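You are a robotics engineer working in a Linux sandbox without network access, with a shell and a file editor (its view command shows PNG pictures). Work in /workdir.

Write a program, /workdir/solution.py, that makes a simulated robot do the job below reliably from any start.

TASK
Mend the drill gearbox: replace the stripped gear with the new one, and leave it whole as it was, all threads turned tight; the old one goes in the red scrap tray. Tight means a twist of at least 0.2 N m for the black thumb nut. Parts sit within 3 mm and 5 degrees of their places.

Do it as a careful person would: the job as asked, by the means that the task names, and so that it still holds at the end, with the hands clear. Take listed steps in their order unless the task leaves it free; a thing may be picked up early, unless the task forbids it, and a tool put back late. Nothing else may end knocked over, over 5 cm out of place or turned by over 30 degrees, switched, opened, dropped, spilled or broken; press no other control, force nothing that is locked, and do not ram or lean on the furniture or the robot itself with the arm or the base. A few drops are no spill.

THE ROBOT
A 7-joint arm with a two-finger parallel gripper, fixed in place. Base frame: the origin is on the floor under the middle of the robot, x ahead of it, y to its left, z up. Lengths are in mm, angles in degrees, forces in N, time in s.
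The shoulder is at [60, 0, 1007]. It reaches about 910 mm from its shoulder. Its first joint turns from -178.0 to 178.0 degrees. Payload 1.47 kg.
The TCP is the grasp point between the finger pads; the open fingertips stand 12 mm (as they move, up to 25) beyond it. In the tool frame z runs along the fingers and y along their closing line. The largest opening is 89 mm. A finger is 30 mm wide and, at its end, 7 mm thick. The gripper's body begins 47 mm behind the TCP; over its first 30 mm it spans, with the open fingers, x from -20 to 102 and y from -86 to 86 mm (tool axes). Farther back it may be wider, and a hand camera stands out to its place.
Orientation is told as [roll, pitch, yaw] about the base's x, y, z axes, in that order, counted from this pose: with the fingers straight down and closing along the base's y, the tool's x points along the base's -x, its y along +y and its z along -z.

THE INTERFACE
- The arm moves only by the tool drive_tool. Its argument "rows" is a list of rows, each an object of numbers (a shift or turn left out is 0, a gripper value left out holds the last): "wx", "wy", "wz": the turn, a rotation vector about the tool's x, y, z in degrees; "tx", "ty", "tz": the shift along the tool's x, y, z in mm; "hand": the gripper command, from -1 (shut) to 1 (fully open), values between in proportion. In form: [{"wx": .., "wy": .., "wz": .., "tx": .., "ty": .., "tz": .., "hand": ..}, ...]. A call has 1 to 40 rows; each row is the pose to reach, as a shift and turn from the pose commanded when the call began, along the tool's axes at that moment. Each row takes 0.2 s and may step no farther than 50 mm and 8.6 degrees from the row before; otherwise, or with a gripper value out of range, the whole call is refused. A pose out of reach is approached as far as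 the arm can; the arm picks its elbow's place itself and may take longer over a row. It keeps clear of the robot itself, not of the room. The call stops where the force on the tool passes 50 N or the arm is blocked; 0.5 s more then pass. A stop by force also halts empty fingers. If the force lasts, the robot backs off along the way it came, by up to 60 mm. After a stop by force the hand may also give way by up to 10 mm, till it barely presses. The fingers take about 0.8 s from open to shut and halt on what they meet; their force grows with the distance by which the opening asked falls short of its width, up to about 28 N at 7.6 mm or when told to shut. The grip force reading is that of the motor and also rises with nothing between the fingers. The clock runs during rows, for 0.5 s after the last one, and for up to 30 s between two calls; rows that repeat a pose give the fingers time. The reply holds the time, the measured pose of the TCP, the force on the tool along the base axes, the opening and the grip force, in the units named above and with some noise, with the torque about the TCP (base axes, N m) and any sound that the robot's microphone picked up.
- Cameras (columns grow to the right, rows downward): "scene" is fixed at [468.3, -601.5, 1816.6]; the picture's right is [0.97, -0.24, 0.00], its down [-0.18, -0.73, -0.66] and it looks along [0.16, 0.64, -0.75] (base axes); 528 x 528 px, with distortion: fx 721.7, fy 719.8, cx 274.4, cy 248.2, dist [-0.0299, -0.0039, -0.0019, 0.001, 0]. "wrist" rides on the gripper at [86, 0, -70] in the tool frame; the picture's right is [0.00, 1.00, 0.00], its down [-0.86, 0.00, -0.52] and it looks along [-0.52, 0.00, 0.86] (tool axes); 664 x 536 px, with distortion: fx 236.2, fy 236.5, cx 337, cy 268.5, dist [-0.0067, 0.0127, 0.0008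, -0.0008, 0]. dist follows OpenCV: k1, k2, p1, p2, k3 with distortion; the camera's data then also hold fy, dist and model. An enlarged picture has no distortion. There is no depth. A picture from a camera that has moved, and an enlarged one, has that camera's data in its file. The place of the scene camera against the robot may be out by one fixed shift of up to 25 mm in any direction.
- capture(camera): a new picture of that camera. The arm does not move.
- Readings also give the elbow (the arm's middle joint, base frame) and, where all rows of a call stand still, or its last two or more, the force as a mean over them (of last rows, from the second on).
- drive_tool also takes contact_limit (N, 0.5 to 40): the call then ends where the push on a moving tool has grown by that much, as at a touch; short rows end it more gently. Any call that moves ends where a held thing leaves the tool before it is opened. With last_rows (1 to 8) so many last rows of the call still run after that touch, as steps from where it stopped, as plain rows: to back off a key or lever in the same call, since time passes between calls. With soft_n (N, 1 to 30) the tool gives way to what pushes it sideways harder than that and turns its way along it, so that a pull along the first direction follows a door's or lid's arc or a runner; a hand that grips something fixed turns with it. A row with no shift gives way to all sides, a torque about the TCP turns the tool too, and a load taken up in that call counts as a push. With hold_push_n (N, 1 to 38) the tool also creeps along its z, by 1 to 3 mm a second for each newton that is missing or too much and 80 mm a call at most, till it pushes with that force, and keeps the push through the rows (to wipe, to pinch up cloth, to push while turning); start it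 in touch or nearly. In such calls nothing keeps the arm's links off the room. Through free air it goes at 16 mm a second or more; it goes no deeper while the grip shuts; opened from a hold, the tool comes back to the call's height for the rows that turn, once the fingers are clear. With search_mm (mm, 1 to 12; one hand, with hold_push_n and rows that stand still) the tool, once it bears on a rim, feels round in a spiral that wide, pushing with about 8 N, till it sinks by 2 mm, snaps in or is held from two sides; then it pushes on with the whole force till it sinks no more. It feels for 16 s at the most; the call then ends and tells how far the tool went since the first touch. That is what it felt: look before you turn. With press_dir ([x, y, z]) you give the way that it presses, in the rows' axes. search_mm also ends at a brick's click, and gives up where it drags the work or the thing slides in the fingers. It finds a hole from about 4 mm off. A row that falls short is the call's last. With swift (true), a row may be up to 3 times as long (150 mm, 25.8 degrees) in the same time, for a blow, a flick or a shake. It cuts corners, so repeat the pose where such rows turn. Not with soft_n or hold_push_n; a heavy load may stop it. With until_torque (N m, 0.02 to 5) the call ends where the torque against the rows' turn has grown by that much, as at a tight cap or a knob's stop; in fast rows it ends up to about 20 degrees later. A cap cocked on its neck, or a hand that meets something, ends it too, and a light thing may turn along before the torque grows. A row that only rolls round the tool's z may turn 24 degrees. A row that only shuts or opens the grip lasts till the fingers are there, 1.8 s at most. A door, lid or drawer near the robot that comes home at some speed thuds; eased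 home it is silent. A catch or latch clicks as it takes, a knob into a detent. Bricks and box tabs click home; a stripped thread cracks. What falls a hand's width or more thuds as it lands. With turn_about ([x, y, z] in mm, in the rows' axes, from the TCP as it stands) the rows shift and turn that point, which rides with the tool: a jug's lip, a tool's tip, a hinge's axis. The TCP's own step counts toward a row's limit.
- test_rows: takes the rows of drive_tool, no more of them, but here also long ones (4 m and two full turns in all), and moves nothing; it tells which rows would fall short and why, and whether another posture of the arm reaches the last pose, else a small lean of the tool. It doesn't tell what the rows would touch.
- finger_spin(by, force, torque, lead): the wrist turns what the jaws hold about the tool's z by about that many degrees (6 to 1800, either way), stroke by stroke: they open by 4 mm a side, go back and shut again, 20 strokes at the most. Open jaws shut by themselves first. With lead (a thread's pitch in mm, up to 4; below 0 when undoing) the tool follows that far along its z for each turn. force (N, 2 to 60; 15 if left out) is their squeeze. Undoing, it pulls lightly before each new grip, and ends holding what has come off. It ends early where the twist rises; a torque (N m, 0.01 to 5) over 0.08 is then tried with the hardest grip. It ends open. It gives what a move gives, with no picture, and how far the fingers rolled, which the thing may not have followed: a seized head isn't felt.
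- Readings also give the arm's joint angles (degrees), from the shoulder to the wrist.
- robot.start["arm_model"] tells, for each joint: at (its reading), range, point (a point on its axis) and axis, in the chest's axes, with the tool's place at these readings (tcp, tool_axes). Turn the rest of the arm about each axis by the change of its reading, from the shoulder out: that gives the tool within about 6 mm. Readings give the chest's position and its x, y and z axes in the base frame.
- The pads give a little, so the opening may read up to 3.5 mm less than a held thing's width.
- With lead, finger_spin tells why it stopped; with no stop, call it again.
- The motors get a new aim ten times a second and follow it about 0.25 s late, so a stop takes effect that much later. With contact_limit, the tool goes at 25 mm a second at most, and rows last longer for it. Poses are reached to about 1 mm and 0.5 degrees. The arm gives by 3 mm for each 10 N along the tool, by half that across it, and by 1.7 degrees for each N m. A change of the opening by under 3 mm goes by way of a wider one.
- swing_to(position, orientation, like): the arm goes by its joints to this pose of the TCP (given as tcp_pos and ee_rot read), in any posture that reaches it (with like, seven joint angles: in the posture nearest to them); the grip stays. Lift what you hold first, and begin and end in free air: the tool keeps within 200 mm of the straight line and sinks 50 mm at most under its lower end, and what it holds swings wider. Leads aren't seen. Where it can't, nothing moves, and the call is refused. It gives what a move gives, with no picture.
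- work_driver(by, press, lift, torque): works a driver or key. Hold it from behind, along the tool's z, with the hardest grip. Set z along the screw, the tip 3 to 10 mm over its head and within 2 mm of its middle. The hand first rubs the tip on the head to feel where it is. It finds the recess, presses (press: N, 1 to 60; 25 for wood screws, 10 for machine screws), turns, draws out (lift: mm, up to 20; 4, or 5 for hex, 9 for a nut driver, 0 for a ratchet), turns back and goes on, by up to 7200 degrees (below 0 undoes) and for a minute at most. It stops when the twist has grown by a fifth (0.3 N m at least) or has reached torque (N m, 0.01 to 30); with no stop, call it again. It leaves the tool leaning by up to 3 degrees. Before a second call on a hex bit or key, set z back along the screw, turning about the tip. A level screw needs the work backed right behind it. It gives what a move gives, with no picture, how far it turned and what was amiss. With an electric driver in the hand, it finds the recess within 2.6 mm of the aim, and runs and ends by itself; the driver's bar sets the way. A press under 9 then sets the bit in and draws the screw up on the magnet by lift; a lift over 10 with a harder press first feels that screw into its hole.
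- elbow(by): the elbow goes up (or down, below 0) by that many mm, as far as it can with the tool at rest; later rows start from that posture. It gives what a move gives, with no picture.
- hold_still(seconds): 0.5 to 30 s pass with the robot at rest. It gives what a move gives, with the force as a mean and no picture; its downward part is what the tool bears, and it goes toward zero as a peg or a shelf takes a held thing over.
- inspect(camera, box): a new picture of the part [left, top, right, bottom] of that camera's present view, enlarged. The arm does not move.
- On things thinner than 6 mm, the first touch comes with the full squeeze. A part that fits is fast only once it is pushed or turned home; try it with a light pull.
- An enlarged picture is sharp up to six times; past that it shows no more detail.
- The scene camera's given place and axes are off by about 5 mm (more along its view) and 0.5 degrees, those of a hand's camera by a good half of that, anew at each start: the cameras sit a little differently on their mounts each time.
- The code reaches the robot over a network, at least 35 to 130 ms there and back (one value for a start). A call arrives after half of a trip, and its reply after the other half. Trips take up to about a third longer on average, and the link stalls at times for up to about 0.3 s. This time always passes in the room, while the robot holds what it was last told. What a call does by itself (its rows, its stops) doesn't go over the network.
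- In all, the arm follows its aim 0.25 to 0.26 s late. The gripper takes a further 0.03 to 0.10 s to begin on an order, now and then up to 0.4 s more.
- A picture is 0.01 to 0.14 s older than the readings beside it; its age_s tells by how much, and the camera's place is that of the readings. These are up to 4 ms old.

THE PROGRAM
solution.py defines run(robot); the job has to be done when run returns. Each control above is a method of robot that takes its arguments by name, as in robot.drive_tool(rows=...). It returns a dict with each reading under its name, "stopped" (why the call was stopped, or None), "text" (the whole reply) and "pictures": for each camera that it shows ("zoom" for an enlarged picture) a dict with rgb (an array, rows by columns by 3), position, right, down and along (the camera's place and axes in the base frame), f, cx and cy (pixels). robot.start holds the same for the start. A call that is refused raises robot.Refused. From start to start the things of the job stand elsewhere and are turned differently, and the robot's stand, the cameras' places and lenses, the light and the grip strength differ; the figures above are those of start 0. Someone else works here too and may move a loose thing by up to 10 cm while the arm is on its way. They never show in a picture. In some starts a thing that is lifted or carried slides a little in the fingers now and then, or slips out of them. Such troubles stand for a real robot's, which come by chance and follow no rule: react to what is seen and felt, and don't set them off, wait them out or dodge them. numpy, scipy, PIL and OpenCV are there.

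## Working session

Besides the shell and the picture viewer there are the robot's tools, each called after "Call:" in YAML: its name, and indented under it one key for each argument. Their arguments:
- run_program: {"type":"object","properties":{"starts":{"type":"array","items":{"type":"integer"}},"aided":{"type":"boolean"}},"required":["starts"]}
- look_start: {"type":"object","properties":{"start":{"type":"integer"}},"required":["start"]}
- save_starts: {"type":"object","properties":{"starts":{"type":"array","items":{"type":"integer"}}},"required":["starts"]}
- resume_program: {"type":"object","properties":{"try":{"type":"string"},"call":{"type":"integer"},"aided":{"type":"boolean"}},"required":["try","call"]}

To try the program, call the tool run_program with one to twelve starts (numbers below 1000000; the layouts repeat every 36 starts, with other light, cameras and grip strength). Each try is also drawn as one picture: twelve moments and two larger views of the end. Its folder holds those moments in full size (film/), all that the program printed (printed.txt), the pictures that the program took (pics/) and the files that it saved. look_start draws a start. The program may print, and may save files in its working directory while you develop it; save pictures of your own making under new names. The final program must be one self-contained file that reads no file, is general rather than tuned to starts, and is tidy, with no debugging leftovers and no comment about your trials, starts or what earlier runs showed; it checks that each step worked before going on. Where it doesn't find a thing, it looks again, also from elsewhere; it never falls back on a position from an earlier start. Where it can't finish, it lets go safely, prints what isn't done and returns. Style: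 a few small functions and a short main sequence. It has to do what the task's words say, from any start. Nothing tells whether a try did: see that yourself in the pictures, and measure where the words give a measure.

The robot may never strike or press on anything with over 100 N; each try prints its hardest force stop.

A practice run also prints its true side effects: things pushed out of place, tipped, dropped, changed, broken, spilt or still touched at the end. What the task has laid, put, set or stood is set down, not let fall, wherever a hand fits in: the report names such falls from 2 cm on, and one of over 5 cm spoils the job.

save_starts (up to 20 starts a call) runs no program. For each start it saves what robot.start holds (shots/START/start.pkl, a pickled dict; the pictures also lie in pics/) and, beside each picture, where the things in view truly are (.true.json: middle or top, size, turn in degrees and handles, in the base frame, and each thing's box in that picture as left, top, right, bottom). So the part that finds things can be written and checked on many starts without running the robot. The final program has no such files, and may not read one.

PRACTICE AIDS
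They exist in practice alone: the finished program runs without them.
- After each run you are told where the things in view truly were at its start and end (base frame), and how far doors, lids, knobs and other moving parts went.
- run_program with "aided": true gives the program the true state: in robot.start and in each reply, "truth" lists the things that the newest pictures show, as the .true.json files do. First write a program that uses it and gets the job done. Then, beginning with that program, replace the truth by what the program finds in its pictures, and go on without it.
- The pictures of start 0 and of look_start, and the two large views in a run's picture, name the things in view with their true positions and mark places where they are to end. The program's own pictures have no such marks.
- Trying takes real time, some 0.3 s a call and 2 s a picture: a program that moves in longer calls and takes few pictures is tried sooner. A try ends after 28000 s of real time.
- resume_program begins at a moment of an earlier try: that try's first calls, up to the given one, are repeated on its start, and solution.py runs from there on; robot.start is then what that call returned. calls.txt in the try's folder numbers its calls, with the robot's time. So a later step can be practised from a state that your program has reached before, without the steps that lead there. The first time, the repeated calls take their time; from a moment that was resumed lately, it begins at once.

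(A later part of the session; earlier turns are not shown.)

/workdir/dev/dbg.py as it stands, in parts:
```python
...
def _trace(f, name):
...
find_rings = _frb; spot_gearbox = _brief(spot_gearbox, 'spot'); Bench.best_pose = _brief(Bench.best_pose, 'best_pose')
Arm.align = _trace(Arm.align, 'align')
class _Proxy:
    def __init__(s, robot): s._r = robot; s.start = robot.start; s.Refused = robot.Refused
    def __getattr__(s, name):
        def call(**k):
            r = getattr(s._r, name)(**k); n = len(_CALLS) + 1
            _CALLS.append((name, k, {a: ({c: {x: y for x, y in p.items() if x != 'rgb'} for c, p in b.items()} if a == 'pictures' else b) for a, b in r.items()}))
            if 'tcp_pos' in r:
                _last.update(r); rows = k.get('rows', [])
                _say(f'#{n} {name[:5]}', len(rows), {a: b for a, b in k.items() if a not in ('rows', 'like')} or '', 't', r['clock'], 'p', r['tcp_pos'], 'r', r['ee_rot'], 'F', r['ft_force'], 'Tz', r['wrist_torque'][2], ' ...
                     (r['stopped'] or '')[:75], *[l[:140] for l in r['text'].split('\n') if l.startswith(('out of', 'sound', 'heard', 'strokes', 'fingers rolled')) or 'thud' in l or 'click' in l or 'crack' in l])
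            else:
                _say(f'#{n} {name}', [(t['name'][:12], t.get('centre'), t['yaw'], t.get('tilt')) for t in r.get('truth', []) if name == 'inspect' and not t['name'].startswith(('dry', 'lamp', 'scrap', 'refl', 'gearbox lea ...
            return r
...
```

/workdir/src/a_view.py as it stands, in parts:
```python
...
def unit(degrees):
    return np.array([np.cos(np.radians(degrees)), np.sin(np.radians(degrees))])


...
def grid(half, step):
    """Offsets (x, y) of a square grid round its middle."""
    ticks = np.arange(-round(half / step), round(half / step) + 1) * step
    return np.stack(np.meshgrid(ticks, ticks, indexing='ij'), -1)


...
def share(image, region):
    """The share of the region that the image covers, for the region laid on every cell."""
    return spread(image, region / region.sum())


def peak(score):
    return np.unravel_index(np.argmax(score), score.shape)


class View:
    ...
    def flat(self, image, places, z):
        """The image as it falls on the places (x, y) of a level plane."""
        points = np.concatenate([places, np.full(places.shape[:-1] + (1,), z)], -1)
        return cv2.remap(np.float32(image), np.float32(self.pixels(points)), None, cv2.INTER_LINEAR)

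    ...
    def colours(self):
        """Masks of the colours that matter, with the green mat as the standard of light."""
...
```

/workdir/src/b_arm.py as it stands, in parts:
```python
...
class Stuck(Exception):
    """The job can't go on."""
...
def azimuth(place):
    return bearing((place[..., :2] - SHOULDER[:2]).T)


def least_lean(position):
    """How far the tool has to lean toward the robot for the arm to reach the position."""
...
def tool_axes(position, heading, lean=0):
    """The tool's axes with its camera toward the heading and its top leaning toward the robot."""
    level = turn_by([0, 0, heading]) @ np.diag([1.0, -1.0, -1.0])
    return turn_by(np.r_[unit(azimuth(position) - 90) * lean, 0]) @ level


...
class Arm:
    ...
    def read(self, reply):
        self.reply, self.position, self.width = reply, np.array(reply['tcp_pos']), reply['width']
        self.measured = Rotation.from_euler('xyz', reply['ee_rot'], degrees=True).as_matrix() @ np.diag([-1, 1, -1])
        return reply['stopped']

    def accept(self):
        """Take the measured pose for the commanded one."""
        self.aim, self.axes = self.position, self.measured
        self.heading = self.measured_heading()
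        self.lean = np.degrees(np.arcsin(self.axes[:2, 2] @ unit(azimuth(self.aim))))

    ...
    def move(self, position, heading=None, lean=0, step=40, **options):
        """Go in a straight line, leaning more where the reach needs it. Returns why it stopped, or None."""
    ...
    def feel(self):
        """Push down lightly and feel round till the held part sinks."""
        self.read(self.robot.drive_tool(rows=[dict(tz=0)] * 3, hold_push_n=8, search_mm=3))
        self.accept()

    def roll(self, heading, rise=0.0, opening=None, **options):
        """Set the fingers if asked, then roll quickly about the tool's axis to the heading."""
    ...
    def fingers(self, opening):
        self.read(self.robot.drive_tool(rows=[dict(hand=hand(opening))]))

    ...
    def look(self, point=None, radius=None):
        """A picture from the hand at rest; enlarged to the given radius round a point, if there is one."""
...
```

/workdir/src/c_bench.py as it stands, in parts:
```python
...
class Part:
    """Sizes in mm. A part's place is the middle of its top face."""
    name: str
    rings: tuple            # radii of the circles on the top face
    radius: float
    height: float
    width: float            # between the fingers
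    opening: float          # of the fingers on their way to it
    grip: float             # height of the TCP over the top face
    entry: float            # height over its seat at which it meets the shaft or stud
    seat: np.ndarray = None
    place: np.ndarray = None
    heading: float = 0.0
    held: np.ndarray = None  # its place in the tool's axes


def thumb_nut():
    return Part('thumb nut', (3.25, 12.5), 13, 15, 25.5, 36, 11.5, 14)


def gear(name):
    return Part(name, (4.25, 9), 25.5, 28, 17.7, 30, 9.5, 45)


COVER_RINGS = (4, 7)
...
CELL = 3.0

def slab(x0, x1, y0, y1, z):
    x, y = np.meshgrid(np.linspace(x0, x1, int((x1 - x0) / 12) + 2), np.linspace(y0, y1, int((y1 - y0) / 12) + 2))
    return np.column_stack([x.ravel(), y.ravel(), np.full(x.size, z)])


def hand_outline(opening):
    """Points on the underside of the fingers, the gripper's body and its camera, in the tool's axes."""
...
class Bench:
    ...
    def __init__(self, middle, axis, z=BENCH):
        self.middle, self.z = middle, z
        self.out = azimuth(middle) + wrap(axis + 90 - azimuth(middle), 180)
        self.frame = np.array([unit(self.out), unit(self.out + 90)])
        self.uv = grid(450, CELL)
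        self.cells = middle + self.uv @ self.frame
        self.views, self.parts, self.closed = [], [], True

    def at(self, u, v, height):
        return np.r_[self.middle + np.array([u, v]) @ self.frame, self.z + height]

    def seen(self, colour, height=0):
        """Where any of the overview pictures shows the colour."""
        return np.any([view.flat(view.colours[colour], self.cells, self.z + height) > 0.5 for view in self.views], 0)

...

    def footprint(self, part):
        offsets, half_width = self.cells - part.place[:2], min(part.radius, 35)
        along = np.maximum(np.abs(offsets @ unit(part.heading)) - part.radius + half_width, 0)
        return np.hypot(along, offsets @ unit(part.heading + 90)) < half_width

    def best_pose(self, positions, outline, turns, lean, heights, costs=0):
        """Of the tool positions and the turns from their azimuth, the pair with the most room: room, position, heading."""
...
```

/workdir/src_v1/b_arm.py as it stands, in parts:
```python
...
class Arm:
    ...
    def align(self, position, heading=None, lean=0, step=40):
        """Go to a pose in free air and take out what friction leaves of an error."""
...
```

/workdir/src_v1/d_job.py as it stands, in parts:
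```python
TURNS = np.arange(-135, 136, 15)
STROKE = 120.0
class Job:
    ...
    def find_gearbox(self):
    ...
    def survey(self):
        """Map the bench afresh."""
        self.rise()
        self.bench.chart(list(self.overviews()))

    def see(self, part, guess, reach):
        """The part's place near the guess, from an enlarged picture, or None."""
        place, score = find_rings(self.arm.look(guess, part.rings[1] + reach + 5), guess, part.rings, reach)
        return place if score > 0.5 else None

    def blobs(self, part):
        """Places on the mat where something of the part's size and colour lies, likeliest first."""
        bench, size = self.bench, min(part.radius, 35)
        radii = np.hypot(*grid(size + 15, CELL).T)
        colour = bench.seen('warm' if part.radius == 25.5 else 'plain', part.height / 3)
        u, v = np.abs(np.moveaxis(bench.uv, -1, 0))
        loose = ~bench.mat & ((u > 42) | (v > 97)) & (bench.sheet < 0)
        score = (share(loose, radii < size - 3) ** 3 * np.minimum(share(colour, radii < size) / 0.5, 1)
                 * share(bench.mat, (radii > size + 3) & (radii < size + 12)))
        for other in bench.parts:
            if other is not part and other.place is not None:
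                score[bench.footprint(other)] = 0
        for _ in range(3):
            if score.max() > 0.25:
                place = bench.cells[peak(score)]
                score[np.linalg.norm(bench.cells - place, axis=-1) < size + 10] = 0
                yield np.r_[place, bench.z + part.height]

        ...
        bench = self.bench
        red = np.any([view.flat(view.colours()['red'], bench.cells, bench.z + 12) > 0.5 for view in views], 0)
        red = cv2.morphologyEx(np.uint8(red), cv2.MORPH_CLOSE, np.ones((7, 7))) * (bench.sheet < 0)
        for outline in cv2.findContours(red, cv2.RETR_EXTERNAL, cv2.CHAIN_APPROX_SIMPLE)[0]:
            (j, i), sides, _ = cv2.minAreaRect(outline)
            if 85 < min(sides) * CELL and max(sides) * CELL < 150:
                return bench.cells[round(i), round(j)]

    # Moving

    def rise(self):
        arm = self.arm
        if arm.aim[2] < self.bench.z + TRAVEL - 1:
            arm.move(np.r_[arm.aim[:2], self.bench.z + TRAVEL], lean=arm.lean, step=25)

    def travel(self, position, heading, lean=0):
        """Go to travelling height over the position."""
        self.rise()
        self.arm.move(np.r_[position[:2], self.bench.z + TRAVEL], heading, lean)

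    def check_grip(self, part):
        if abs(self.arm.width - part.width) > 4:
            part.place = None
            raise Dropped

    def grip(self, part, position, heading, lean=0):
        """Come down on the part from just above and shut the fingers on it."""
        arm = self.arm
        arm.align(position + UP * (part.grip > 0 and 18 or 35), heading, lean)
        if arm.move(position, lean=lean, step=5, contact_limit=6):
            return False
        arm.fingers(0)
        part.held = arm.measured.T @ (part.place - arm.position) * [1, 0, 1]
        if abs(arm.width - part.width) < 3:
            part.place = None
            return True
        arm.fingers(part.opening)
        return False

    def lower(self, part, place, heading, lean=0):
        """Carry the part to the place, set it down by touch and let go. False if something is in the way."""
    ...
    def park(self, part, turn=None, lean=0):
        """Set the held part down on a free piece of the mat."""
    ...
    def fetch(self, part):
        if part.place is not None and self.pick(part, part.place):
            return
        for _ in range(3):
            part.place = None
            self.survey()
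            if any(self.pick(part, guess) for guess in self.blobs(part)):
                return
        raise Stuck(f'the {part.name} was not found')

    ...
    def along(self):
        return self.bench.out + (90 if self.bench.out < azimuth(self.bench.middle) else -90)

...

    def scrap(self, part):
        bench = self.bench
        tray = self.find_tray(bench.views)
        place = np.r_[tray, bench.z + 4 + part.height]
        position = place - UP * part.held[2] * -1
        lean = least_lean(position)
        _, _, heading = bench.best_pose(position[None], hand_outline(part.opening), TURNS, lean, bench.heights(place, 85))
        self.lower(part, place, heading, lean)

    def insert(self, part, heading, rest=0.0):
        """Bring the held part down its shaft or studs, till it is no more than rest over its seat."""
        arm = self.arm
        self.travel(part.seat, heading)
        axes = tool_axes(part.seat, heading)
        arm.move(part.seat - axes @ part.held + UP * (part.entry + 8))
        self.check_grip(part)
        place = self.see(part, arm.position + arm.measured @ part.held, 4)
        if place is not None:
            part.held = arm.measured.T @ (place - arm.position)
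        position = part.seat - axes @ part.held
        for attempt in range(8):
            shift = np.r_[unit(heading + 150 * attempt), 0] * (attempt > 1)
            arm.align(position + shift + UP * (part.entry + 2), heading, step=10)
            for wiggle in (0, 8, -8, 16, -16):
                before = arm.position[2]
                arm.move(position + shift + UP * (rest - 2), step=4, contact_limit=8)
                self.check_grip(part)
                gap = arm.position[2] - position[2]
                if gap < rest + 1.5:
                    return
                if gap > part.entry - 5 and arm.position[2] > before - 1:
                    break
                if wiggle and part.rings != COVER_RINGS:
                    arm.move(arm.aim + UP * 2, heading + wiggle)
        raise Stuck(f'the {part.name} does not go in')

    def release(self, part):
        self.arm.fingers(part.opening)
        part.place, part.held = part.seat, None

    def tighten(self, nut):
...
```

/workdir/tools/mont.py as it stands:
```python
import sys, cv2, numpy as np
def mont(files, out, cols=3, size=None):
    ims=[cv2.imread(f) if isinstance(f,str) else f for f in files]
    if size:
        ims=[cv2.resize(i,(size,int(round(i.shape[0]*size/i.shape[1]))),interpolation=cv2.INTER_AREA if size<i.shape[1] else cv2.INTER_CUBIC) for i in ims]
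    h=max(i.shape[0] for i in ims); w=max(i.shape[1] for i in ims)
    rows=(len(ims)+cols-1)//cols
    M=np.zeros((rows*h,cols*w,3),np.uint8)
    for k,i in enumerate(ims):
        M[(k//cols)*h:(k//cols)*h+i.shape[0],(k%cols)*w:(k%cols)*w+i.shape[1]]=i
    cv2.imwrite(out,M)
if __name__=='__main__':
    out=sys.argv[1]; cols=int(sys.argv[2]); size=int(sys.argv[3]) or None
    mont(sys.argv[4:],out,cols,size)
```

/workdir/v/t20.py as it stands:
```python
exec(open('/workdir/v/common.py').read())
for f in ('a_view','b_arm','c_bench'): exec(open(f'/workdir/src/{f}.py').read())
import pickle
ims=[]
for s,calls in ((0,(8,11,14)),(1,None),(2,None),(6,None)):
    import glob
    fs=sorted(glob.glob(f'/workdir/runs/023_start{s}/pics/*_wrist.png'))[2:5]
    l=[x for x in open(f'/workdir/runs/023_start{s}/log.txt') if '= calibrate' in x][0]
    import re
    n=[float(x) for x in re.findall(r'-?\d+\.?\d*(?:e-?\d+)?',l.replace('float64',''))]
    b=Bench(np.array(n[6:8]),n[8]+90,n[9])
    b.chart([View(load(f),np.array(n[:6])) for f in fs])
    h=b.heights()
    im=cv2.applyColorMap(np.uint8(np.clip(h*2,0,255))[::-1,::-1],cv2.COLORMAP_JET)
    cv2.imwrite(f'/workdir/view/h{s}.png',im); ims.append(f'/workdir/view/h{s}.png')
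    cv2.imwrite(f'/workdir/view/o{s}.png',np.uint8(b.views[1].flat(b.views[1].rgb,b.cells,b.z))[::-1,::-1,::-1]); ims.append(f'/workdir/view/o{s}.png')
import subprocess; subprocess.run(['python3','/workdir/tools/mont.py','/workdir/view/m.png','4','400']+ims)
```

View /workdir/view/m.png

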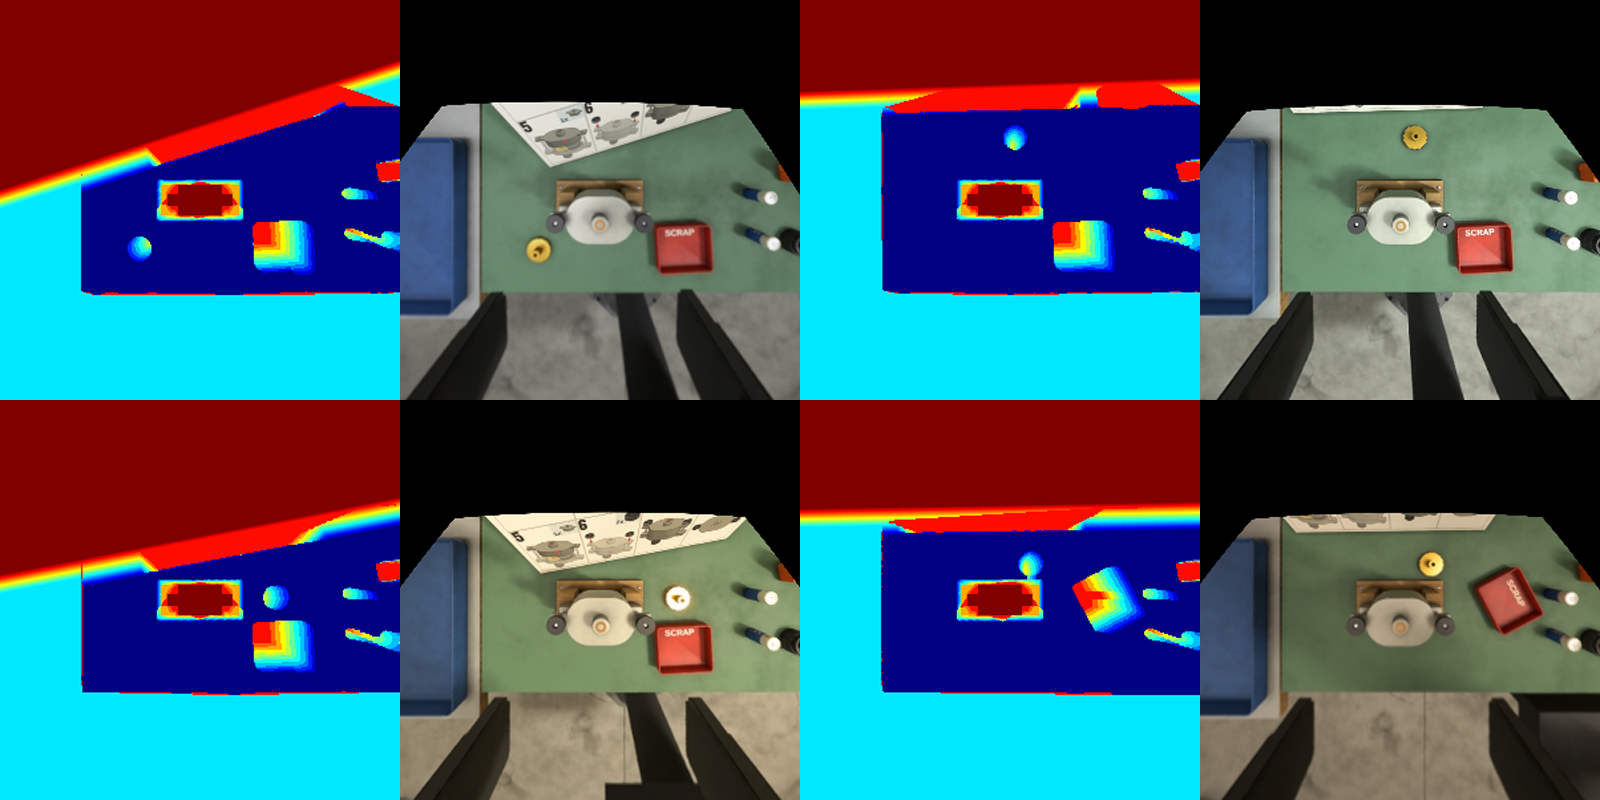

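```bash
cd /workdir && python3 - <<'EOF'
p='/workdir/src/c_bench.py'; s=open(p).read()
a=s.index("    def seen("); b=s.index("    def footprint(")
s=s[:a]+'''    def near(self, place, radius):
        return np.linalg.norm(self.cells - place[:2], axis=-1) < radius

    def seen(self, views, colour, height):
        """Where any of the views shows the colour at that height over the bench."""
        return np.uint8(np.any([view.flat(view.colours[colour], self.cells, self.z + height) > 0.5 for view in views], 0))

    def chart(self, views):
        """Map the free mat, what stands on it, and the instruction sheet that leans back from its far edge."""
        clear = np.array([cv2.morphologyEx(self.seen(views, 'mat', height), cv2.MORPH_OPEN, np.ones((3, 3)))
                          for height in range(0, 110, 10)])
        u, v = self.uv[:, 0, 0], self.uv[0, :, 1]
        edge = np.column_stack([np.where(clear[0], u[:, None], 0).max(0), v])[np.abs(v) < 170]
        _, angle, foot = max(((np.abs(edge @ unit(angle) - foot) < 4).sum(), angle, foot)
                             for angle in range(-30, 31) for foot in edge @ unit(angle))
        self.sheet = 2 * (self.uv @ unit(angle) - foot + 5)
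        rim = cv2.convexHull(max(outlines(clear[0]), key=cv2.contourArea))
        inside = cv2.erode(cv2.fillConvexPoly(np.zeros_like(clear[0]), rim, 1), np.ones((5, 5))) & (self.sheet < 0)
        self.standing = np.where(inside, 10 * np.cumprod(1 - clear, 0).sum(0), 45.0)
        self.views, self.mat, self.tray = views, self.standing == 0, self.find_tray(views)
        self.standing[self.within(50, 105)] = 0
        if self.tray is not None:
            self.standing[self.near(self.tray, 85) & (self.standing > 25)] = 25

    def within(self, half_u, half_v):
        return (np.abs(self.uv) < [half_u, half_v]).all(-1)

    def find_tray(self, views):
        red = cv2.morphologyEx(self.seen(views, 'red', 12), cv2.MORPH_CLOSE, np.ones((7, 7))) * (self.sheet < 0)
        for (j, i), sides, _ in map(cv2.minAreaRect, outlines(red)):
            if 85 < min(sides) * CELL and max(sides) * CELL < 150:
                return self.cells[round(i), round(j)]

    def heights(self, target=None, radius=0):
        """How high things stand on each cell, leaving out what is within the radius of the target."""
        heights = self.standing.copy()
        for part in self.parts:
            if part.place is not None:
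                heights[self.footprint(part)] = part.place[2] - self.z
        if target is not None:
            heights[self.near(target, radius)] = 0
        for half_u, half_v, height in (42, 97, 15), (36, 88, 90), (36, 50, 128 * self.closed), (14, 75, 146):
            heights = np.maximum(heights, height * self.within(half_u, half_v))
        return np.maximum(heights, self.sheet)

    def blobs(self, part):
        """Places on the mat where something of the part's size and colour lies, likeliest first."""
        size = min(part.radius, 35)
        radii = np.hypot(*grid(size + 15, CELL).T)
        colour = self.seen(self.views, part.colour, part.height / 3)
        loose = ~self.mat & ~self.within(42, 97) & (self.sheet < 0)
        score = (share(loose, radii < size - 3) ** 3 * np.minimum(share(colour, radii < size) / 0.5, 1)
                 * share(self.mat, (radii > size + 3) & (radii < size + 12)))
        for other in self.parts:
            if other is not part and other.place is not None:
                score[self.footprint(other)] = 0
        for _ in range(3):
            if score.max() > 0.25:
                place = self.cells[peak(score)]
                score[self.near(place, size + 10)] = 0
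                yield np.r_[place, self.z + part.height]

'''+s[b:]
s=s.replace('''    name: str
    rings''','''    name: str
    colour: str
    rings''').replace("Part('thumb nut', (","Part('thumb nut', 'plain', (").replace("Part(name, (4.25","Part(name, 'warm', (4.25")
s=s.replace('''def slab(''','''def outlines(mask):
    return cv2.findContours(mask, cv2.RETR_EXTERNAL, cv2.CHAIN_APPROX_SIMPLE)[0]


def slab(''')
s=s.replace("        self.views, self.parts, self.closed = [], [], True","        self.parts, self.closed = [], True")
open(p,'w').write(s)

p='/workdir/src/d_job.py'; s=open(p).read()
a=s.index("    def blobs("); b=s.index("    # Moving")
s=s[:a]+'''    def seated(self, part):
        """Whether a look from above shows the part on its seat."""
        self.rise()
        place = self.see(part, part.seat, 4)
        return place is not None and np.linalg.norm(place - part.seat) < 2

'''+s[b:]
s=s.replace("self.blobs(part)","self.bench.blobs(part)")
s=s.replace("        arm.align(position + UP * (part.grip > 0 and 18 or 35), heading, lean)","        arm.move(position + UP * max(18, 15 - part.grip), heading, lean, step=25)")
a=s.index("    def scrap(")
s=s[:a]+'''    def scrap(self, part):
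        """Lay the held part in the tray, once a look from above has shown that the tray is still there."""
        bench = self.bench
        for _ in range(4):
            if bench.tray is not None:
                top = bench.z + 4 + part.height
                position = np.r_[bench.tray, top + part.grip]
                lean, heights = least_lean(position), bench.heights(position, 60)
                heading = bench.best_pose(position[None], hand_outline(part.opening), TURNS, lean, heights)[2]
                self.travel(position, heading, lean)
                tray = bench.find_tray([self.arm.look()])
                if tray is not None and np.linalg.norm(tray - bench.tray) < 15:
                    if self.lower(part, np.r_[tray, top], heading, lean):
                        return
            self.survey()
        raise Stuck('the scrap tray was not found')

    def remove(self, part, loosen, put):
        """Take the part off the gearbox and put it away, going after it if it slips from the fingers."""
        take = loosen
        for _ in range(4):
            try:
                take(part)
                return put(part)
            except Dropped:
                self.travel(part.seat, self.along())
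                self.arm.fingers(part.opening)
                take = loosen if self.seated(part) else self.fetch
        raise Stuck(f'the {part.name} keeps slipping')

    def insert(self, part, heading, rest=0.0):
        """Bring the held part down its shaft or studs. False if it doesn't get to within rest of its seat."""
        arm, axes = self.arm, tool_axes(part.seat, heading)
        self.travel(part.seat, heading)
        arm.move(part.seat - axes @ part.held + UP * (part.entry + 6), step=15)
        self.check_grip(part)
        view = arm.look(arm.position + arm.measured @ part.held, part.rings[1] + 9)
        place, score = find_rings(view, arm.position + arm.measured @ part.held, part.rings, 4)
        if score < 0.5:
            return False
        part.held = arm.measured.T @ (place - arm.position)
        wanted = position = part.seat - axes @ part.held
        for wiggle in (0, 0, 0, 6, -6, 12, -12):
            arm.move(np.r_[position[:2], arm.aim[2]], heading + wiggle * (part.rings != COVER_RINGS))
            arm.move(position + UP * (rest - 2), step=4, contact_limit=8)
            if arm.position[2] > position[2] + rest + 1.5:
                arm.feel()
                position = np.r_[arm.position[:2], position[2]]
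            self.check_grip(part)
            if np.linalg.norm(position - wanted) > 3.5:
                break
            if arm.position[2] < position[2] + rest + 1.5:
                return True
        arm.move(np.r_[arm.aim[:2], wanted[2] + part.entry + 3], step=8)
        return False

    def fit(self, part, heading, rest=0.0):
        """Fetch the part and bring it to its seat; if it jams or slips, take it afresh."""
        for _ in range(5):
            try:
                self.fetch(part)
                if self.insert(part, heading, rest):
                    return
                self.park(part)
            except Dropped:
                pass
        raise Stuck(f'the {part.name} does not go in')

    def release(self, part):
        self.arm.fingers(part.opening)
        part.place, part.held = part.seat, None
        if not self.seated(part):
            raise Stuck(f'the {part.name} is not on its seat')

    def tighten(self, nut):
        arm, facing = self.arm, azimuth(nut.seat)
        lowest = nut.seat[2] + nut.grip
        arm.fingers(nut.opening)
        arm.move(np.r_[nut.seat[:2], arm.position[2]])
        for _ in range(14):
            if arm.roll(facing - STROKE, -min(2 * STROKE / 360, arm.aim[2] - lowest), opening=0, until_torque=0.22):
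                break
            arm.roll(facing + STROKE, opening=nut.opening)
        arm.roll(facing, opening=nut.opening)
        for torque in (0.3, 0.25, 0.22):
            stopped = arm.read(self.robot.finger_spin(by=90, torque=torque, force=28, lead=1))
            arm.accept()
            if stopped and 'torque' in stopped:
                return self.release(nut)
        raise Stuck('a thumb nut does not get tight')


def run(robot):
    job = Job(robot)
    job.find_gearbox()
    bench, arm = job.bench, job.arm
    nuts, old, new = [thumb_nut(), thumb_nut()], gear('stripped gear'), gear('new gear')
    cover = Part('cover', 'plain', COVER_RINGS, 72, 56, 70, 89, -20, 36, bench.at(0, 0, COVER_TOP))
    bush = Part('bush', 'plain', (4.3, 9.6), 9.6, 13, 18.9, 30, 13.5, 17)
    double = Part('double gear', 'plain', (3.25, 8), 19.5, 38, 14.8, 28, 9.5, 46)
    bench.parts = [*nuts, cover, bush, double, old, new]
    new.place = next(bench.blobs(new), None)
    for nut, side in zip(nuts, (-STUD, STUD)):
        nut.seat = bench.at(0, side, NUT_TOP)
        job.remove(nut, job.unscrew, job.park)
    job.remove(cover, job.take_out, job.park)
    bench.closed = False
    job.travel(cover.seat, job.along())
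    bush.seat = job.see(bush, bench.at(0, 16.5, 119), 4)
    double.seat = job.see(double, bench.at(0, -18, 116), 4)
    old.seat = new.seat = bush.seat - UP * bush.height
    for part in (bush, double):
        job.remove(part, job.take_out, job.park)
    job.remove(old, job.take_out, job.scrap)
    for part in (new, double, bush, cover):
        job.fit(part, job.along())
        job.release(part)
    bench.closed = True
    for nut in nuts:
        job.fit(nut, azimuth(nut.seat) + STROKE, 6)
        job.tighten(nut)
    job.rise()
    arm.move(bench.at(-120, 0, 300))
'''
open(p,'w').write(s)
p='/workdir/dev/dbg.py'; s=open(p).read()
s=s.replace("Arm.align = _trace(Arm.align, 'align')\n","")
s=s.replace("            if 'tcp_pos' in r:","            if name == 'hold_still': pass\n            elif 'tcp_pos' in r:")
s=s.replace("if name == 'inspect' and not","if not")
open(p,'w').write(s)
EOF
python3 v/t20.py && ./build.sh dev/dbg.py
```

```text
(no output)
```

Call:
run_program:
  starts: [2,3,4,5,7,8,9,10,11,12,13,15]
  aided: true

```text
start 2: the program ran to its end; ended at 313 s after 170 calls; force stops 0; side effects: none; picture: runs/025_start2/film.png
truly, at the start (base frame, mm): new gear middle [670.0, 58.0, 754.0], turned -96.0 degrees; gearbox cover middle [665.0, 230.0, 858.0], turned -90.0 degrees; black thumb nut middle [665.0, 291.0, 875.0], turned -90.0 degrees; black thumb nut middle [665.0, 169.0, 875.0], turned -90.0 degrees; scrap top [565.0, 50.0, 744.0], turned -87.0 degrees; red scrap tray middle [565.0, 50.0, 752.0], turned -87.0 degrees; dry cell middle [590.0, -110.0, 765.0], turned -65.0 degrees; lamp head middle [575.0, -200.0, 758.0], turned 90.0 degrees; dry cell middle [680.0, -105.0, 765.0], turned -90.0 degrees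; reflector middle [545.0, -290.0, 748.0], turned 90.0 degrees
truly, at the end (base frame, mm): new gear middle [665.0, 246.0, 832.0], turned -42.0 degrees; double gear middle [728.0, 5.0, 759.0], turned 136.0 degrees; nylon bush middle [540.0, 222.0, 746.0], turned -95.0 degrees; gearbox cover middle [540.0, 330.0, 768.0], turned -71.0 degrees; black thumb nut middle [629.0, 384.0, 747.0], turned -139.0 degrees; black thumb nut middle [548.0, 167.0, 747.0], turned -70.0 degrees; stripped gear middle [562.0, 50.0, 758.0], turned -174.0 degrees; scrap top [566.0, 50.0, 744.0], turned -87.0 degrees; gearbox leaflet middle [858.0, 173.0, 873.0], turned -79.0 degrees; red scrap tray middle [566.0, 50.0, 752.0], turned -87.0 degrees; dry cell middle [680.0, -105.0, 765.0], turned -90.0 degrees; dry cell middle [590.0, -110.0, 765.0], turned -65.0 degrees
EXC Stuck('the new gear is not on its seat') call 170

start 3: the program ran to its end; ended at 314 s after 169 calls; force stops 0; side effects: none; picture: runs/025_start3/film.png
truly, at the start (base frame, mm): new gear middle [732.0, 18.0, 754.0], turned -97.0 degrees; gearbox cover middle [665.0, 230.0, 858.0], turned -90.0 degrees; black thumb nut middle [665.0, 291.0, 875.0], turned -90.0 degrees; black thumb nut middle [665.0, 169.0, 875.0], turned -90.0 degrees; scrap top [565.0, 50.0, 744.0], turned -87.0 degrees
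truly, at the end (base frame, mm): new gear middle [665.0, 246.0, 832.0], turned -83.0 degrees; double gear middle [547.0, 159.0, 759.0], turned 153.0 degrees; nylon bush middle [539.0, 221.0, 746.0], turned -95.0 degrees; gearbox cover middle [539.0, 330.0, 768.0], turned -71.0 degrees; black thumb nut middle [629.0, 383.0, 747.0], turned -141.0 degrees; black thumb nut middle [656.0, 49.0, 747.0], turned 140.0 degrees; stripped gear middle [563.0, 50.0, 758.0], turned -175.0 degrees; scrap top [566.0, 50.0, 744.0], turned -87.0 degrees; red scrap tray middle [566.0, 50.0, 752.0], turned -87.0 degrees; gearbox leaflet middle [952.0, 251.0, 873.0], turned -89.0 degrees; dry cell middle [680.0, -105.0, 765.0], turned -90.0 degrees; dry cell middle [590.0, -110.0, 765.0], turned -65.0 degrees
EXC Stuck('the new gear is not on its seat') call 169

start 4: the program ran to its end; ended at 306 s after 171 calls; force stops 0; side effects: none; picture: runs/025_start4/film.png
truly, at the start (base frame, mm): new gear middle [639.0, -121.0, 754.0], turned -17.0 degrees; gearbox cover middle [615.0, 80.0, 858.0], turned -90.0 degrees; black thumb nut middle [615.0, 141.0, 875.0], turned -90.0 degrees; black thumb nut middle [615.0, 19.0, 875.0], turned -90.0 degrees; scrap top [515.0, -100.0, 744.0], turned -87.0 degrees
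truly, at the end (base frame, mm): new gear middle [615.0, 96.0, 832.0], turned 175.0 degrees; double gear middle [589.0, 241.0, 759.0], turned -96.0 degrees; nylon bush middle [490.0, 88.0, 746.0], turned -93.0 degrees; gearbox cover middle [498.0, 197.0, 768.0], turned -81.0 degrees; black thumb nut middle [642.0, 233.0, 747.0], turned -142.0 degrees; black thumb nut middle [489.0, 17.0, 747.0], turned 92.0 degrees; stripped gear middle [513.0, -97.0, 758.0], turned 167.0 degrees; scrap top [515.0, -100.0, 744.0], turned -87.0 degrees; gearbox leaflet middle [811.0, 59.0, 873.0], turned -89.0 degrees; red scrap tray middle [515.0, -100.0, 752.0], turned -87.0 degrees; dry cell middle [630.0, -255.0, 765.0], turned -90.0 degrees; dry cell middle [540.0, -260.0, 765.0], turned -65.0 degrees
EXC Stuck('the new gear is not on its seat') call 171

start 5: the program ran to its end; ended at 327 s after 174 calls; force stops 0; side effects: none; picture: runs/025_start5/film.png
truly, at the start (base frame, mm): new gear middle [637.0, 7.0, 754.0], turned -66.0 degrees; gearbox cover middle [615.0, 180.0, 858.0], turned -90.0 degrees; black thumb nut middle [615.0, 241.0, 875.0], turned -90.0 degrees; black thumb nut middle [615.0, 119.0, 875.0], turned -90.0 degrees; scrap top [515.0, 0.0, 744.0], turned -87.0 degrees
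truly, at the end (base frame, mm): new gear middle [615.0, 196.0, 832.0], turned 100.0 degrees; double gear middle [714.0, 63.0, 759.0], turned 137.0 degrees; nylon bush middle [489.0, 198.0, 746.0], turned -111.0 degrees; gearbox cover middle [508.0, 323.0, 768.0], turned -99.0 degrees; black thumb nut middle [615.0, 335.0, 747.0], turned -140.0 degrees; black thumb nut middle [496.0, 118.0, 747.0], turned 166.0 degrees; stripped gear middle [514.0, 1.0, 758.0], turned 179.0 degrees; scrap top [515.0, 0.0, 744.0], turned -87.0 degrees; gearbox leaflet middle [852.0, 181.0, 873.0], turned -78.0 degrees; red scrap tray middle [515.0, 0.0, 752.0], turned -87.0 degrees; dry cell middle [630.0, -155.0, 765.0], turned -90.0 degrees; dry cell middle [540.0, -160.0, 765.0], turned -65.0 degrees
EXC Stuck('the new gear is not on its seat') call 174

start 7: the program ran to its end; ended at 346 s after 190 calls; force stops 0; side effects: none; picture: runs/025_start7/film.png
truly, at the start (base frame, mm): new gear middle [593.0, -492.0, 754.0], turned 88.0 degrees; gearbox cover middle [597.0, -343.0, 858.0], turned -135.0 degrees; black thumb nut middle [641.0, -300.0, 875.0], turned -135.0 degrees; black thumb nut middle [554.0, -386.0, 875.0], turned -135.0 degrees; scrap top [431.0, -523.0, 744.0], turned -43.0 degrees
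truly, at the end (base frame, mm): new gear middle [609.0, -332.0, 832.0], turned 56.0 degrees; double gear middle [578.0, -209.0, 759.0], turned -67.0 degrees; nylon bush middle [533.0, -242.0, 746.0], turned -72.0 degrees; gearbox cover middle [432.0, -344.0, 768.0], turned -148.0 degrees; black thumb nut middle [687.0, -215.0, 747.0], turned -169.0 degrees; black thumb nut middle [485.0, -445.0, 747.0], turned -119.0 degrees; stripped gear middle [429.0, -522.0, 758.0], turned 124.0 degrees; scrap top [431.0, -523.0, 744.0], turned -43.0 degrees; gearbox leaflet middle [807.0, -532.0, 873.0], turned -128.0 degrees; red scrap tray middle [431.0, -523.0, 752.0], turned -43.0 degrees; dry cell middle [371.0, -591.0, 765.0], turned -135.0 degrees; dry cell middle [304.0, -530.0, 765.0], turned -110.0 degrees
EXC Stuck('the new gear is not on its seat') call 190

start 8: the program ran to its end; ended at 312 s after 172 calls; force stops 0; side effects: none; picture: runs/025_start8/film.png
truly, at the start (base frame, mm): new gear middle [450.0, -9.0, 754.0], turned -110.0 degrees; gearbox cover middle [565.0, 80.0, 858.0], turned -90.0 degrees; black thumb nut middle [565.0, 141.0, 875.0], turned -90.0 degrees; black thumb nut middle [565.0, 19.0, 875.0], turned -90.0 degrees; scrap top [696.0, 7.0, 744.0], turned 175.0 degrees
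truly, at the end (base frame, mm): new gear middle [565.0, 96.0, 832.0], turned -3.0 degrees; double gear middle [529.0, -73.0, 759.0], turned 81.0 degrees; nylon bush middle [448.0, 98.0, 746.0], turned -31.0 degrees; gearbox cover middle [683.0, 188.0, 768.0], turned -103.0 degrees; black thumb nut middle [592.0, 234.0, 747.0], turned -140.0 degrees; black thumb nut middle [592.0, -73.0, 747.0], turned 67.0 degrees; stripped gear middle [694.0, 11.0, 758.0], turned 121.0 degrees; scrap top [696.0, 7.0, 744.0], turned 175.0 degrees; red scrap tray middle [696.0, 7.0, 752.0], turned 175.0 degrees; gearbox leaflet middle [874.0, 80.0, 873.0], turned -90.0 degrees; dry cell middle [580.0, -255.0, 765.0], turned -90.0 degrees; dry cell middle [490.0, -260.0, 765.0], turned -65.0 degrees
EXC Stuck('the new gear is not on its seat') call 172

start 9: the program ran to its end; ended at 318 s after 174 calls; force stops 0; side effects: none; picture: runs/025_start9/film.png
truly, at the start (base frame, mm): new gear middle [627.0, 153.0, 754.0], turned 71.0 degrees; gearbox cover middle [565.0, 280.0, 858.0], turned -90.0 degrees; black thumb nut middle [565.0, 341.0, 875.0], turned -90.0 degrees; black thumb nut middle [565.0, 219.0, 875.0], turned -90.0 degrees; scrap top [507.0, 125.0, 744.0], turned -103.0 degrees; red scrap tray middle [507.0, 125.0, 752.0], turned -103.0 degrees; dry cell middle [490.0, -60.0, 765.0], turned -65.0 degrees; dry cell middle [580.0, -55.0, 765.0], turned -90.0 degrees; lamp head middle [475.0, -150.0, 758.0], turned 90.0 degrees
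truly, at the end (base frame, mm): new gear middle [565.0, 296.0, 832.0], turned -140.0 degrees; double gear middle [412.0, 191.0, 759.0], turned -121.0 degrees; nylon bush middle [438.0, 290.0, 746.0], turned -98.0 degrees; gearbox cover middle [447.0, 406.0, 768.0], turned -88.0 degrees; black thumb nut middle [593.0, 434.0, 747.0], turned 79.0 degrees; black thumb nut middle [447.0, 236.0, 747.0], turned -79.0 degrees; stripped gear middle [509.0, 123.0, 758.0], turned -90.0 degrees; scrap top [507.0, 125.0, 744.0], turned -103.0 degrees; gearbox leaflet middle [775.0, 193.0, 873.0], turned -90.0 degrees; red scrap tray middle [507.0, 125.0, 752.0], turned -103.0 degrees; dry cell middle [580.0, -55.0, 765.0], turned -90.0 degrees; dry cell middle [490.0, -60.0, 765.0], turned -65.0 degrees
EXC Stuck('the new gear is not on its seat') call 174

start 10: the program ran to its end; ended at 352 s after 193 calls; force stops 0; side effects: none; picture: runs/025_start10/film.png
truly, at the start (base frame, mm): new gear middle [644.0, -193.0, 754.0], turned -59.0 degrees; gearbox cover middle [565.0, -320.0, 858.0], turned -90.0 degrees; black thumb nut middle [565.0, -259.0, 875.0], turned -90.0 degrees; black thumb nut middle [565.0, -381.0, 875.0], turned -90.0 degrees; scrap top [465.0, -500.0, 744.0], turned -87.0 degrees
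truly, at the end (base frame, mm): new gear middle [565.0, -304.0, 832.0], turned 0.0 degrees; double gear middle [591.0, -139.0, 759.0], turned -45.0 degrees; nylon bush middle [439.0, -329.0, 746.0], turned -71.0 degrees; gearbox cover middle [439.0, -212.0, 768.0], turned -74.0 degrees; black thumb nut middle [537.0, -166.0, 747.0], turned -80.0 degrees; black thumb nut middle [448.0, -383.0, 747.0], turned 42.0 degrees; stripped gear middle [463.0, -496.0, 758.0], turned -52.0 degrees; scrap top [465.0, -500.0, 744.0], turned -87.0 degrees; gearbox leaflet middle [815.0, -318.0, 873.0], turned -91.0 degrees; red scrap tray middle [465.0, -500.0, 752.0], turned -87.0 degrees
EXC Stuck('the new gear is not on its seat') call 193

start 11: the program ran to its end; ended at 383 s after 225 calls; force stops 0; side effects: none; picture: runs/025_start11/film.png
truly, at the start (base frame, mm): new gear middle [588.0, -2.0, 754.0], turned -150.0 degrees; gearbox cover middle [565.0, 230.0, 858.0], turned -90.0 degrees; black thumb nut middle [565.0, 291.0, 875.0], turned -90.0 degrees; black thumb nut middle [565.0, 169.0, 875.0], turned -90.0 degrees; scrap top [465.0, 50.0, 744.0], turned -87.0 degrees; red scrap tray middle [465.0, 50.0, 752.0], turned -87.0 degrees; dry cell middle [490.0, -110.0, 765.0], turned -65.0 degrees
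truly, at the end (base frame, mm): new gear middle [565.0, 246.0, 832.0], turned -35.0 degrees; double gear middle [438.0, 158.0, 759.0], turned -112.0 degrees; nylon bush middle [456.0, 212.0, 746.0], turned -17.0 degrees; gearbox cover middle [456.0, 365.0, 768.0], turned -92.0 degrees; black thumb nut middle [591.0, 381.0, 747.0], turned -157.0 degrees; black thumb nut middle [647.0, 103.0, 747.0], turned 99.0 degrees; stripped gear middle [463.0, 50.0, 758.0], turned -173.0 degrees; scrap top [465.0, 50.0, 744.0], turned -87.0 degrees; gearbox leaflet middle [821.0, 145.0, 873.0], turned -80.0 degrees; red scrap tray middle [465.0, 50.0, 752.0], turned -87.0 degrees; dry cell middle [580.0, -105.0, 765.0], turned -90.0 degrees; dry cell middle [490.0, -110.0, 765.0], turned -65.0 degrees
EXC Stuck('the new gear is not on its seat') call 225

start 12: the program ran to its end; ended at 437 s after 262 calls; force stops 0; side effects: none; picture: runs/025_start12/film.png
truly, at the start (base frame, mm): new gear middle [722.0, -45.0, 754.0], turned 170.0 degrees; gearbox cover middle [615.0, 130.0, 858.0], turned -90.0 degrees; black thumb nut middle [615.0, 191.0, 875.0], turned -90.0 degrees; black thumb nut middle [615.0, 69.0, 875.0], turned -90.0 degrees; scrap top [515.0, -50.0, 744.0], turned -87.0 degrees
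truly, at the end (base frame, mm): new gear middle [615.0, 146.0, 832.0], turned -35.0 degrees; double gear middle [688.0, 48.0, 758.0], turned -117.0 degrees; nylon bush middle [714.0, 148.0, 746.0], turned 178.0 degrees; gearbox cover middle [499.0, 257.0, 768.0], turned -90.0 degrees; black thumb nut middle [625.0, 284.0, 747.0], turned -139.0 degrees; black thumb nut middle [616.0, -49.0, 747.0], turned 138.0 degrees; stripped gear middle [514.0, -50.0, 758.0], turned 169.0 degrees; scrap top [515.0, -50.0, 744.0], turned -87.0 degrees; lamp head middle [525.0, -300.0, 758.0], turned 90.0 degrees; dry cell middle [540.0, -210.0, 765.0], turned -65.0 degrees; lamp handle middle [680.0, -290.0, 794.0], turned -78.0 degrees; reflector middle [495.0, -390.0, 748.0], turned 90.0 degrees; dry cell middle [630.0, -205.0, 765.0], turned -90.0 degrees; red scrap tray middle [515.0, -50.0, 752.0], turned -87.0 degrees
EXC Stuck('the double gear was not found') call 262

start 13: the program ran to its end; ended at 376 s after 227 calls; force stops 0; side effects: none; picture: runs/025_start13/film.png
truly, at the start (base frame, mm): new gear middle [319.0, 637.0, 754.0], turned 146.0 degrees; gearbox cover middle [378.0, 491.0, 858.0], turned -45.0 degrees; black thumb nut middle [335.0, 535.0, 875.0], turned -45.0 degrees; black thumb nut middle [421.0, 448.0, 875.0], turned -45.0 degrees; scrap top [435.0, 293.0, 744.0], turned -42.0 degrees; red scrap tray middle [435.0, 293.0, 752.0], turned -42.0 degrees; dry cell middle [566.0, 198.0, 765.0], turned -20.0 degrees
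truly, at the end (base frame, mm): new gear middle [319.0, 637.0, 754.0], turned 146.0 degrees; double gear middle [321.0, 371.0, 759.0], turned -50.0 degrees; nylon bush middle [284.0, 409.0, 746.0], turned -59.0 degrees; gearbox cover middle [213.0, 491.0, 768.0], turned -32.0 degrees; black thumb nut middle [239.0, 569.0, 747.0], turned -78.0 degrees; black thumb nut middle [506.0, 403.0, 747.0], turned 111.0 degrees; stripped gear middle [393.0, 490.0, 841.0], turned -155.0 degrees; scrap top [435.0, 293.0, 744.0], turned -42.0 degrees; red scrap tray middle [435.0, 293.0, 752.0], turned -42.0 degrees; dry cell middle [566.0, 198.0, 765.0], turned -20.0 degrees; dry cell middle [626.0, 265.0, 765.0], turned -45.0 degrees; lamp head middle [619.0, 124.0, 758.0], turned 135.0 degrees; lamp handle middle [721.0, 240.0, 794.0], turned -33.0 degrees; reflector middle [661.0, 39.0, 748.0], turned 135.0 degrees
EXC Stuck('the stripped gear was not found') call 227

start 15: the program ran to its end; ended at 627 s after 329 calls; force stops 0; side effects: none; picture: runs/025_start15/film.png
truly, at the start (base frame, mm): new gear middle [589.0, 14.0, 754.0], turned 64.0 degrees; gearbox cover middle [715.0, 130.0, 858.0], turned -90.0 degrees; black thumb nut middle [715.0, 191.0, 875.0], turned -90.0 degrees; black thumb nut middle [715.0, 69.0, 875.0], turned -90.0 degrees; scrap top [832.0, -28.0, 744.0], turned -74.0 degrees
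truly, at the end (base frame, mm): gearbox cover middle [715.0, 130.0, 858.0], turned -91.0 degrees; black thumb nut middle [715.0, 191.0, 875.0], turned -96.0 degrees; black thumb nut middle [715.0, 69.0, 875.0], turned 83.0 degrees; stripped gear middle [835.0, -26.0, 758.0], turned 178.0 degrees; scrap top [832.0, -28.0, 744.0], turned -74.0 degrees; red scrap tray middle [832.0, -28.0, 752.0], turned -74.0 degrees; dry cell middle [640.0, -210.0, 765.0], turned -65.0 degrees
```

```bash
cd /workdir; for s in 2 3 4 5 7 8 9 10 11 15; do grep -A4 "> seated (., new" runs/025_start$s/log.txt | grep rings; done; python3 tools/mont.py view/m.png 4 400 $(for s in 2 3 4 5 7 8 9 10; do ls runs/025_start$s/pics/*zoom.png | tail -1; done)
for s in 7 10 11 12 13 15; do echo == $s; grep -n -E "^ *! |left the tool|thud|> survey|blocked|passed its" runs/025_start$s/log.txt | cut -c1-260; done
```

```text
      = rings (., [665.5  246.48 846.21], (4.25, 9), 4) -> ([665.65 246.32 846.21], 0.49)
      = rings (., [664.87 246.8  846.87], (4.25, 9), 4) -> ([664.58 246.53 846.87], 0.48)
      = rings (., [615.12  96.12 846.23], (4.25, 9), 4) -> ([615.15  96.59 846.23], 0.48)
      = rings (., [614.9  196.13 846.05], (4.25, 9), 4) -> ([614.98 196.07 846.05], 0.48)
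      = rings (., [ 608.63 -331.59  845.33], (4.25, 9), 4) -> ([ 609.16 -331.65  845.33], 0.46)
      = rings (., [565.04  96.38 847.  ], (4.25, 9), 4) -> ([565.27  96.38 847.  ], 0.49)
      = rings (., [564.9  296.77 846.35], (4.25, 9), 4) -> ([565.01 296.3  846.35], 0.48)
      = rings (., [ 564.99 -303.91  846.88], (4.25, 9), 4) -> ([ 564.95 -303.96  846.88], 0.49)
      = rings (., [564.74 245.98 846.75], (4.25, 9), 4) -> ([564.68 246.43 846.75], 0.48)
      = rings (., [714.71 146.59 846.31], (4.25, 9), 4) -> ([714.54 146.89 846.31], 0.51)
== 7
268:! release Stuck('the new gear is not on its seat')
== 10
218:    > survey (.) 
265:! release Stuck('the new gear is not on its seat')
== 11
217:    > survey (.) 
246:    > survey (.) 
274:    > survey (.) 
319:! release Stuck('the new gear is not on its seat')
== 12
159:    #127 drive 7  t 247.4 p [615.5, 112.4, 905.4] r [0.1, 0.0, -90.1] F [0.0, 0.0, 0.2] Tz 0.01 w 0.1 q [20, -73] stopped in row 7: the held thing left the tool; the commanded pose is now t
160:  ! take_out Dropped()
276:    #191 drive 7  t 340.5 p [716.5, 64.0, 936.6] r [-0.1, 0.1, -174.1] F [-0.6, 0.4, 0.1] Tz 0.01 w 0.5 q [11, 3] stopped in row 7: the held thing left the tool; the commanded pose is now t
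279:  ! insert Dropped()
281:    > survey (.) 
327:    > survey (.) 
364:    > survey (.) 
402:  ! fetch Stuck('the double gear was not found')
403:! fit Stuck('the double gear was not found')
== 13
180:    #140 drive 7  t 257.2 p [365.1, 502.7, 901.9] r [0.0, 0.0, -44.8] F [0.0, -0.8, 0.8] Tz 0.0 w 0.0 q [34, -65] stopped in row 7: the held thing left the tool; the commanded pose is now t
181:  ! take_out Dropped()
203:    #153 drive 13  t 270.3 p [375.7, 487.9, 946.1] r [0.2, -0.1, -52.4] F [0.9, 0.1, 0.8] Tz 0.01 w 0.0 q [34, -61] stopped in row 3: the held thing left the tool; the commanded pose is now t
207:    ! lower Dropped()
208:  ! scrap Dropped()
217:    > survey (.) 
257:    > survey (.) 
296:    > survey (.) 
335:  ! fetch Stuck('the stripped gear was not found')
336:! remove Stuck('the stripped gear was not found')
== 15
```

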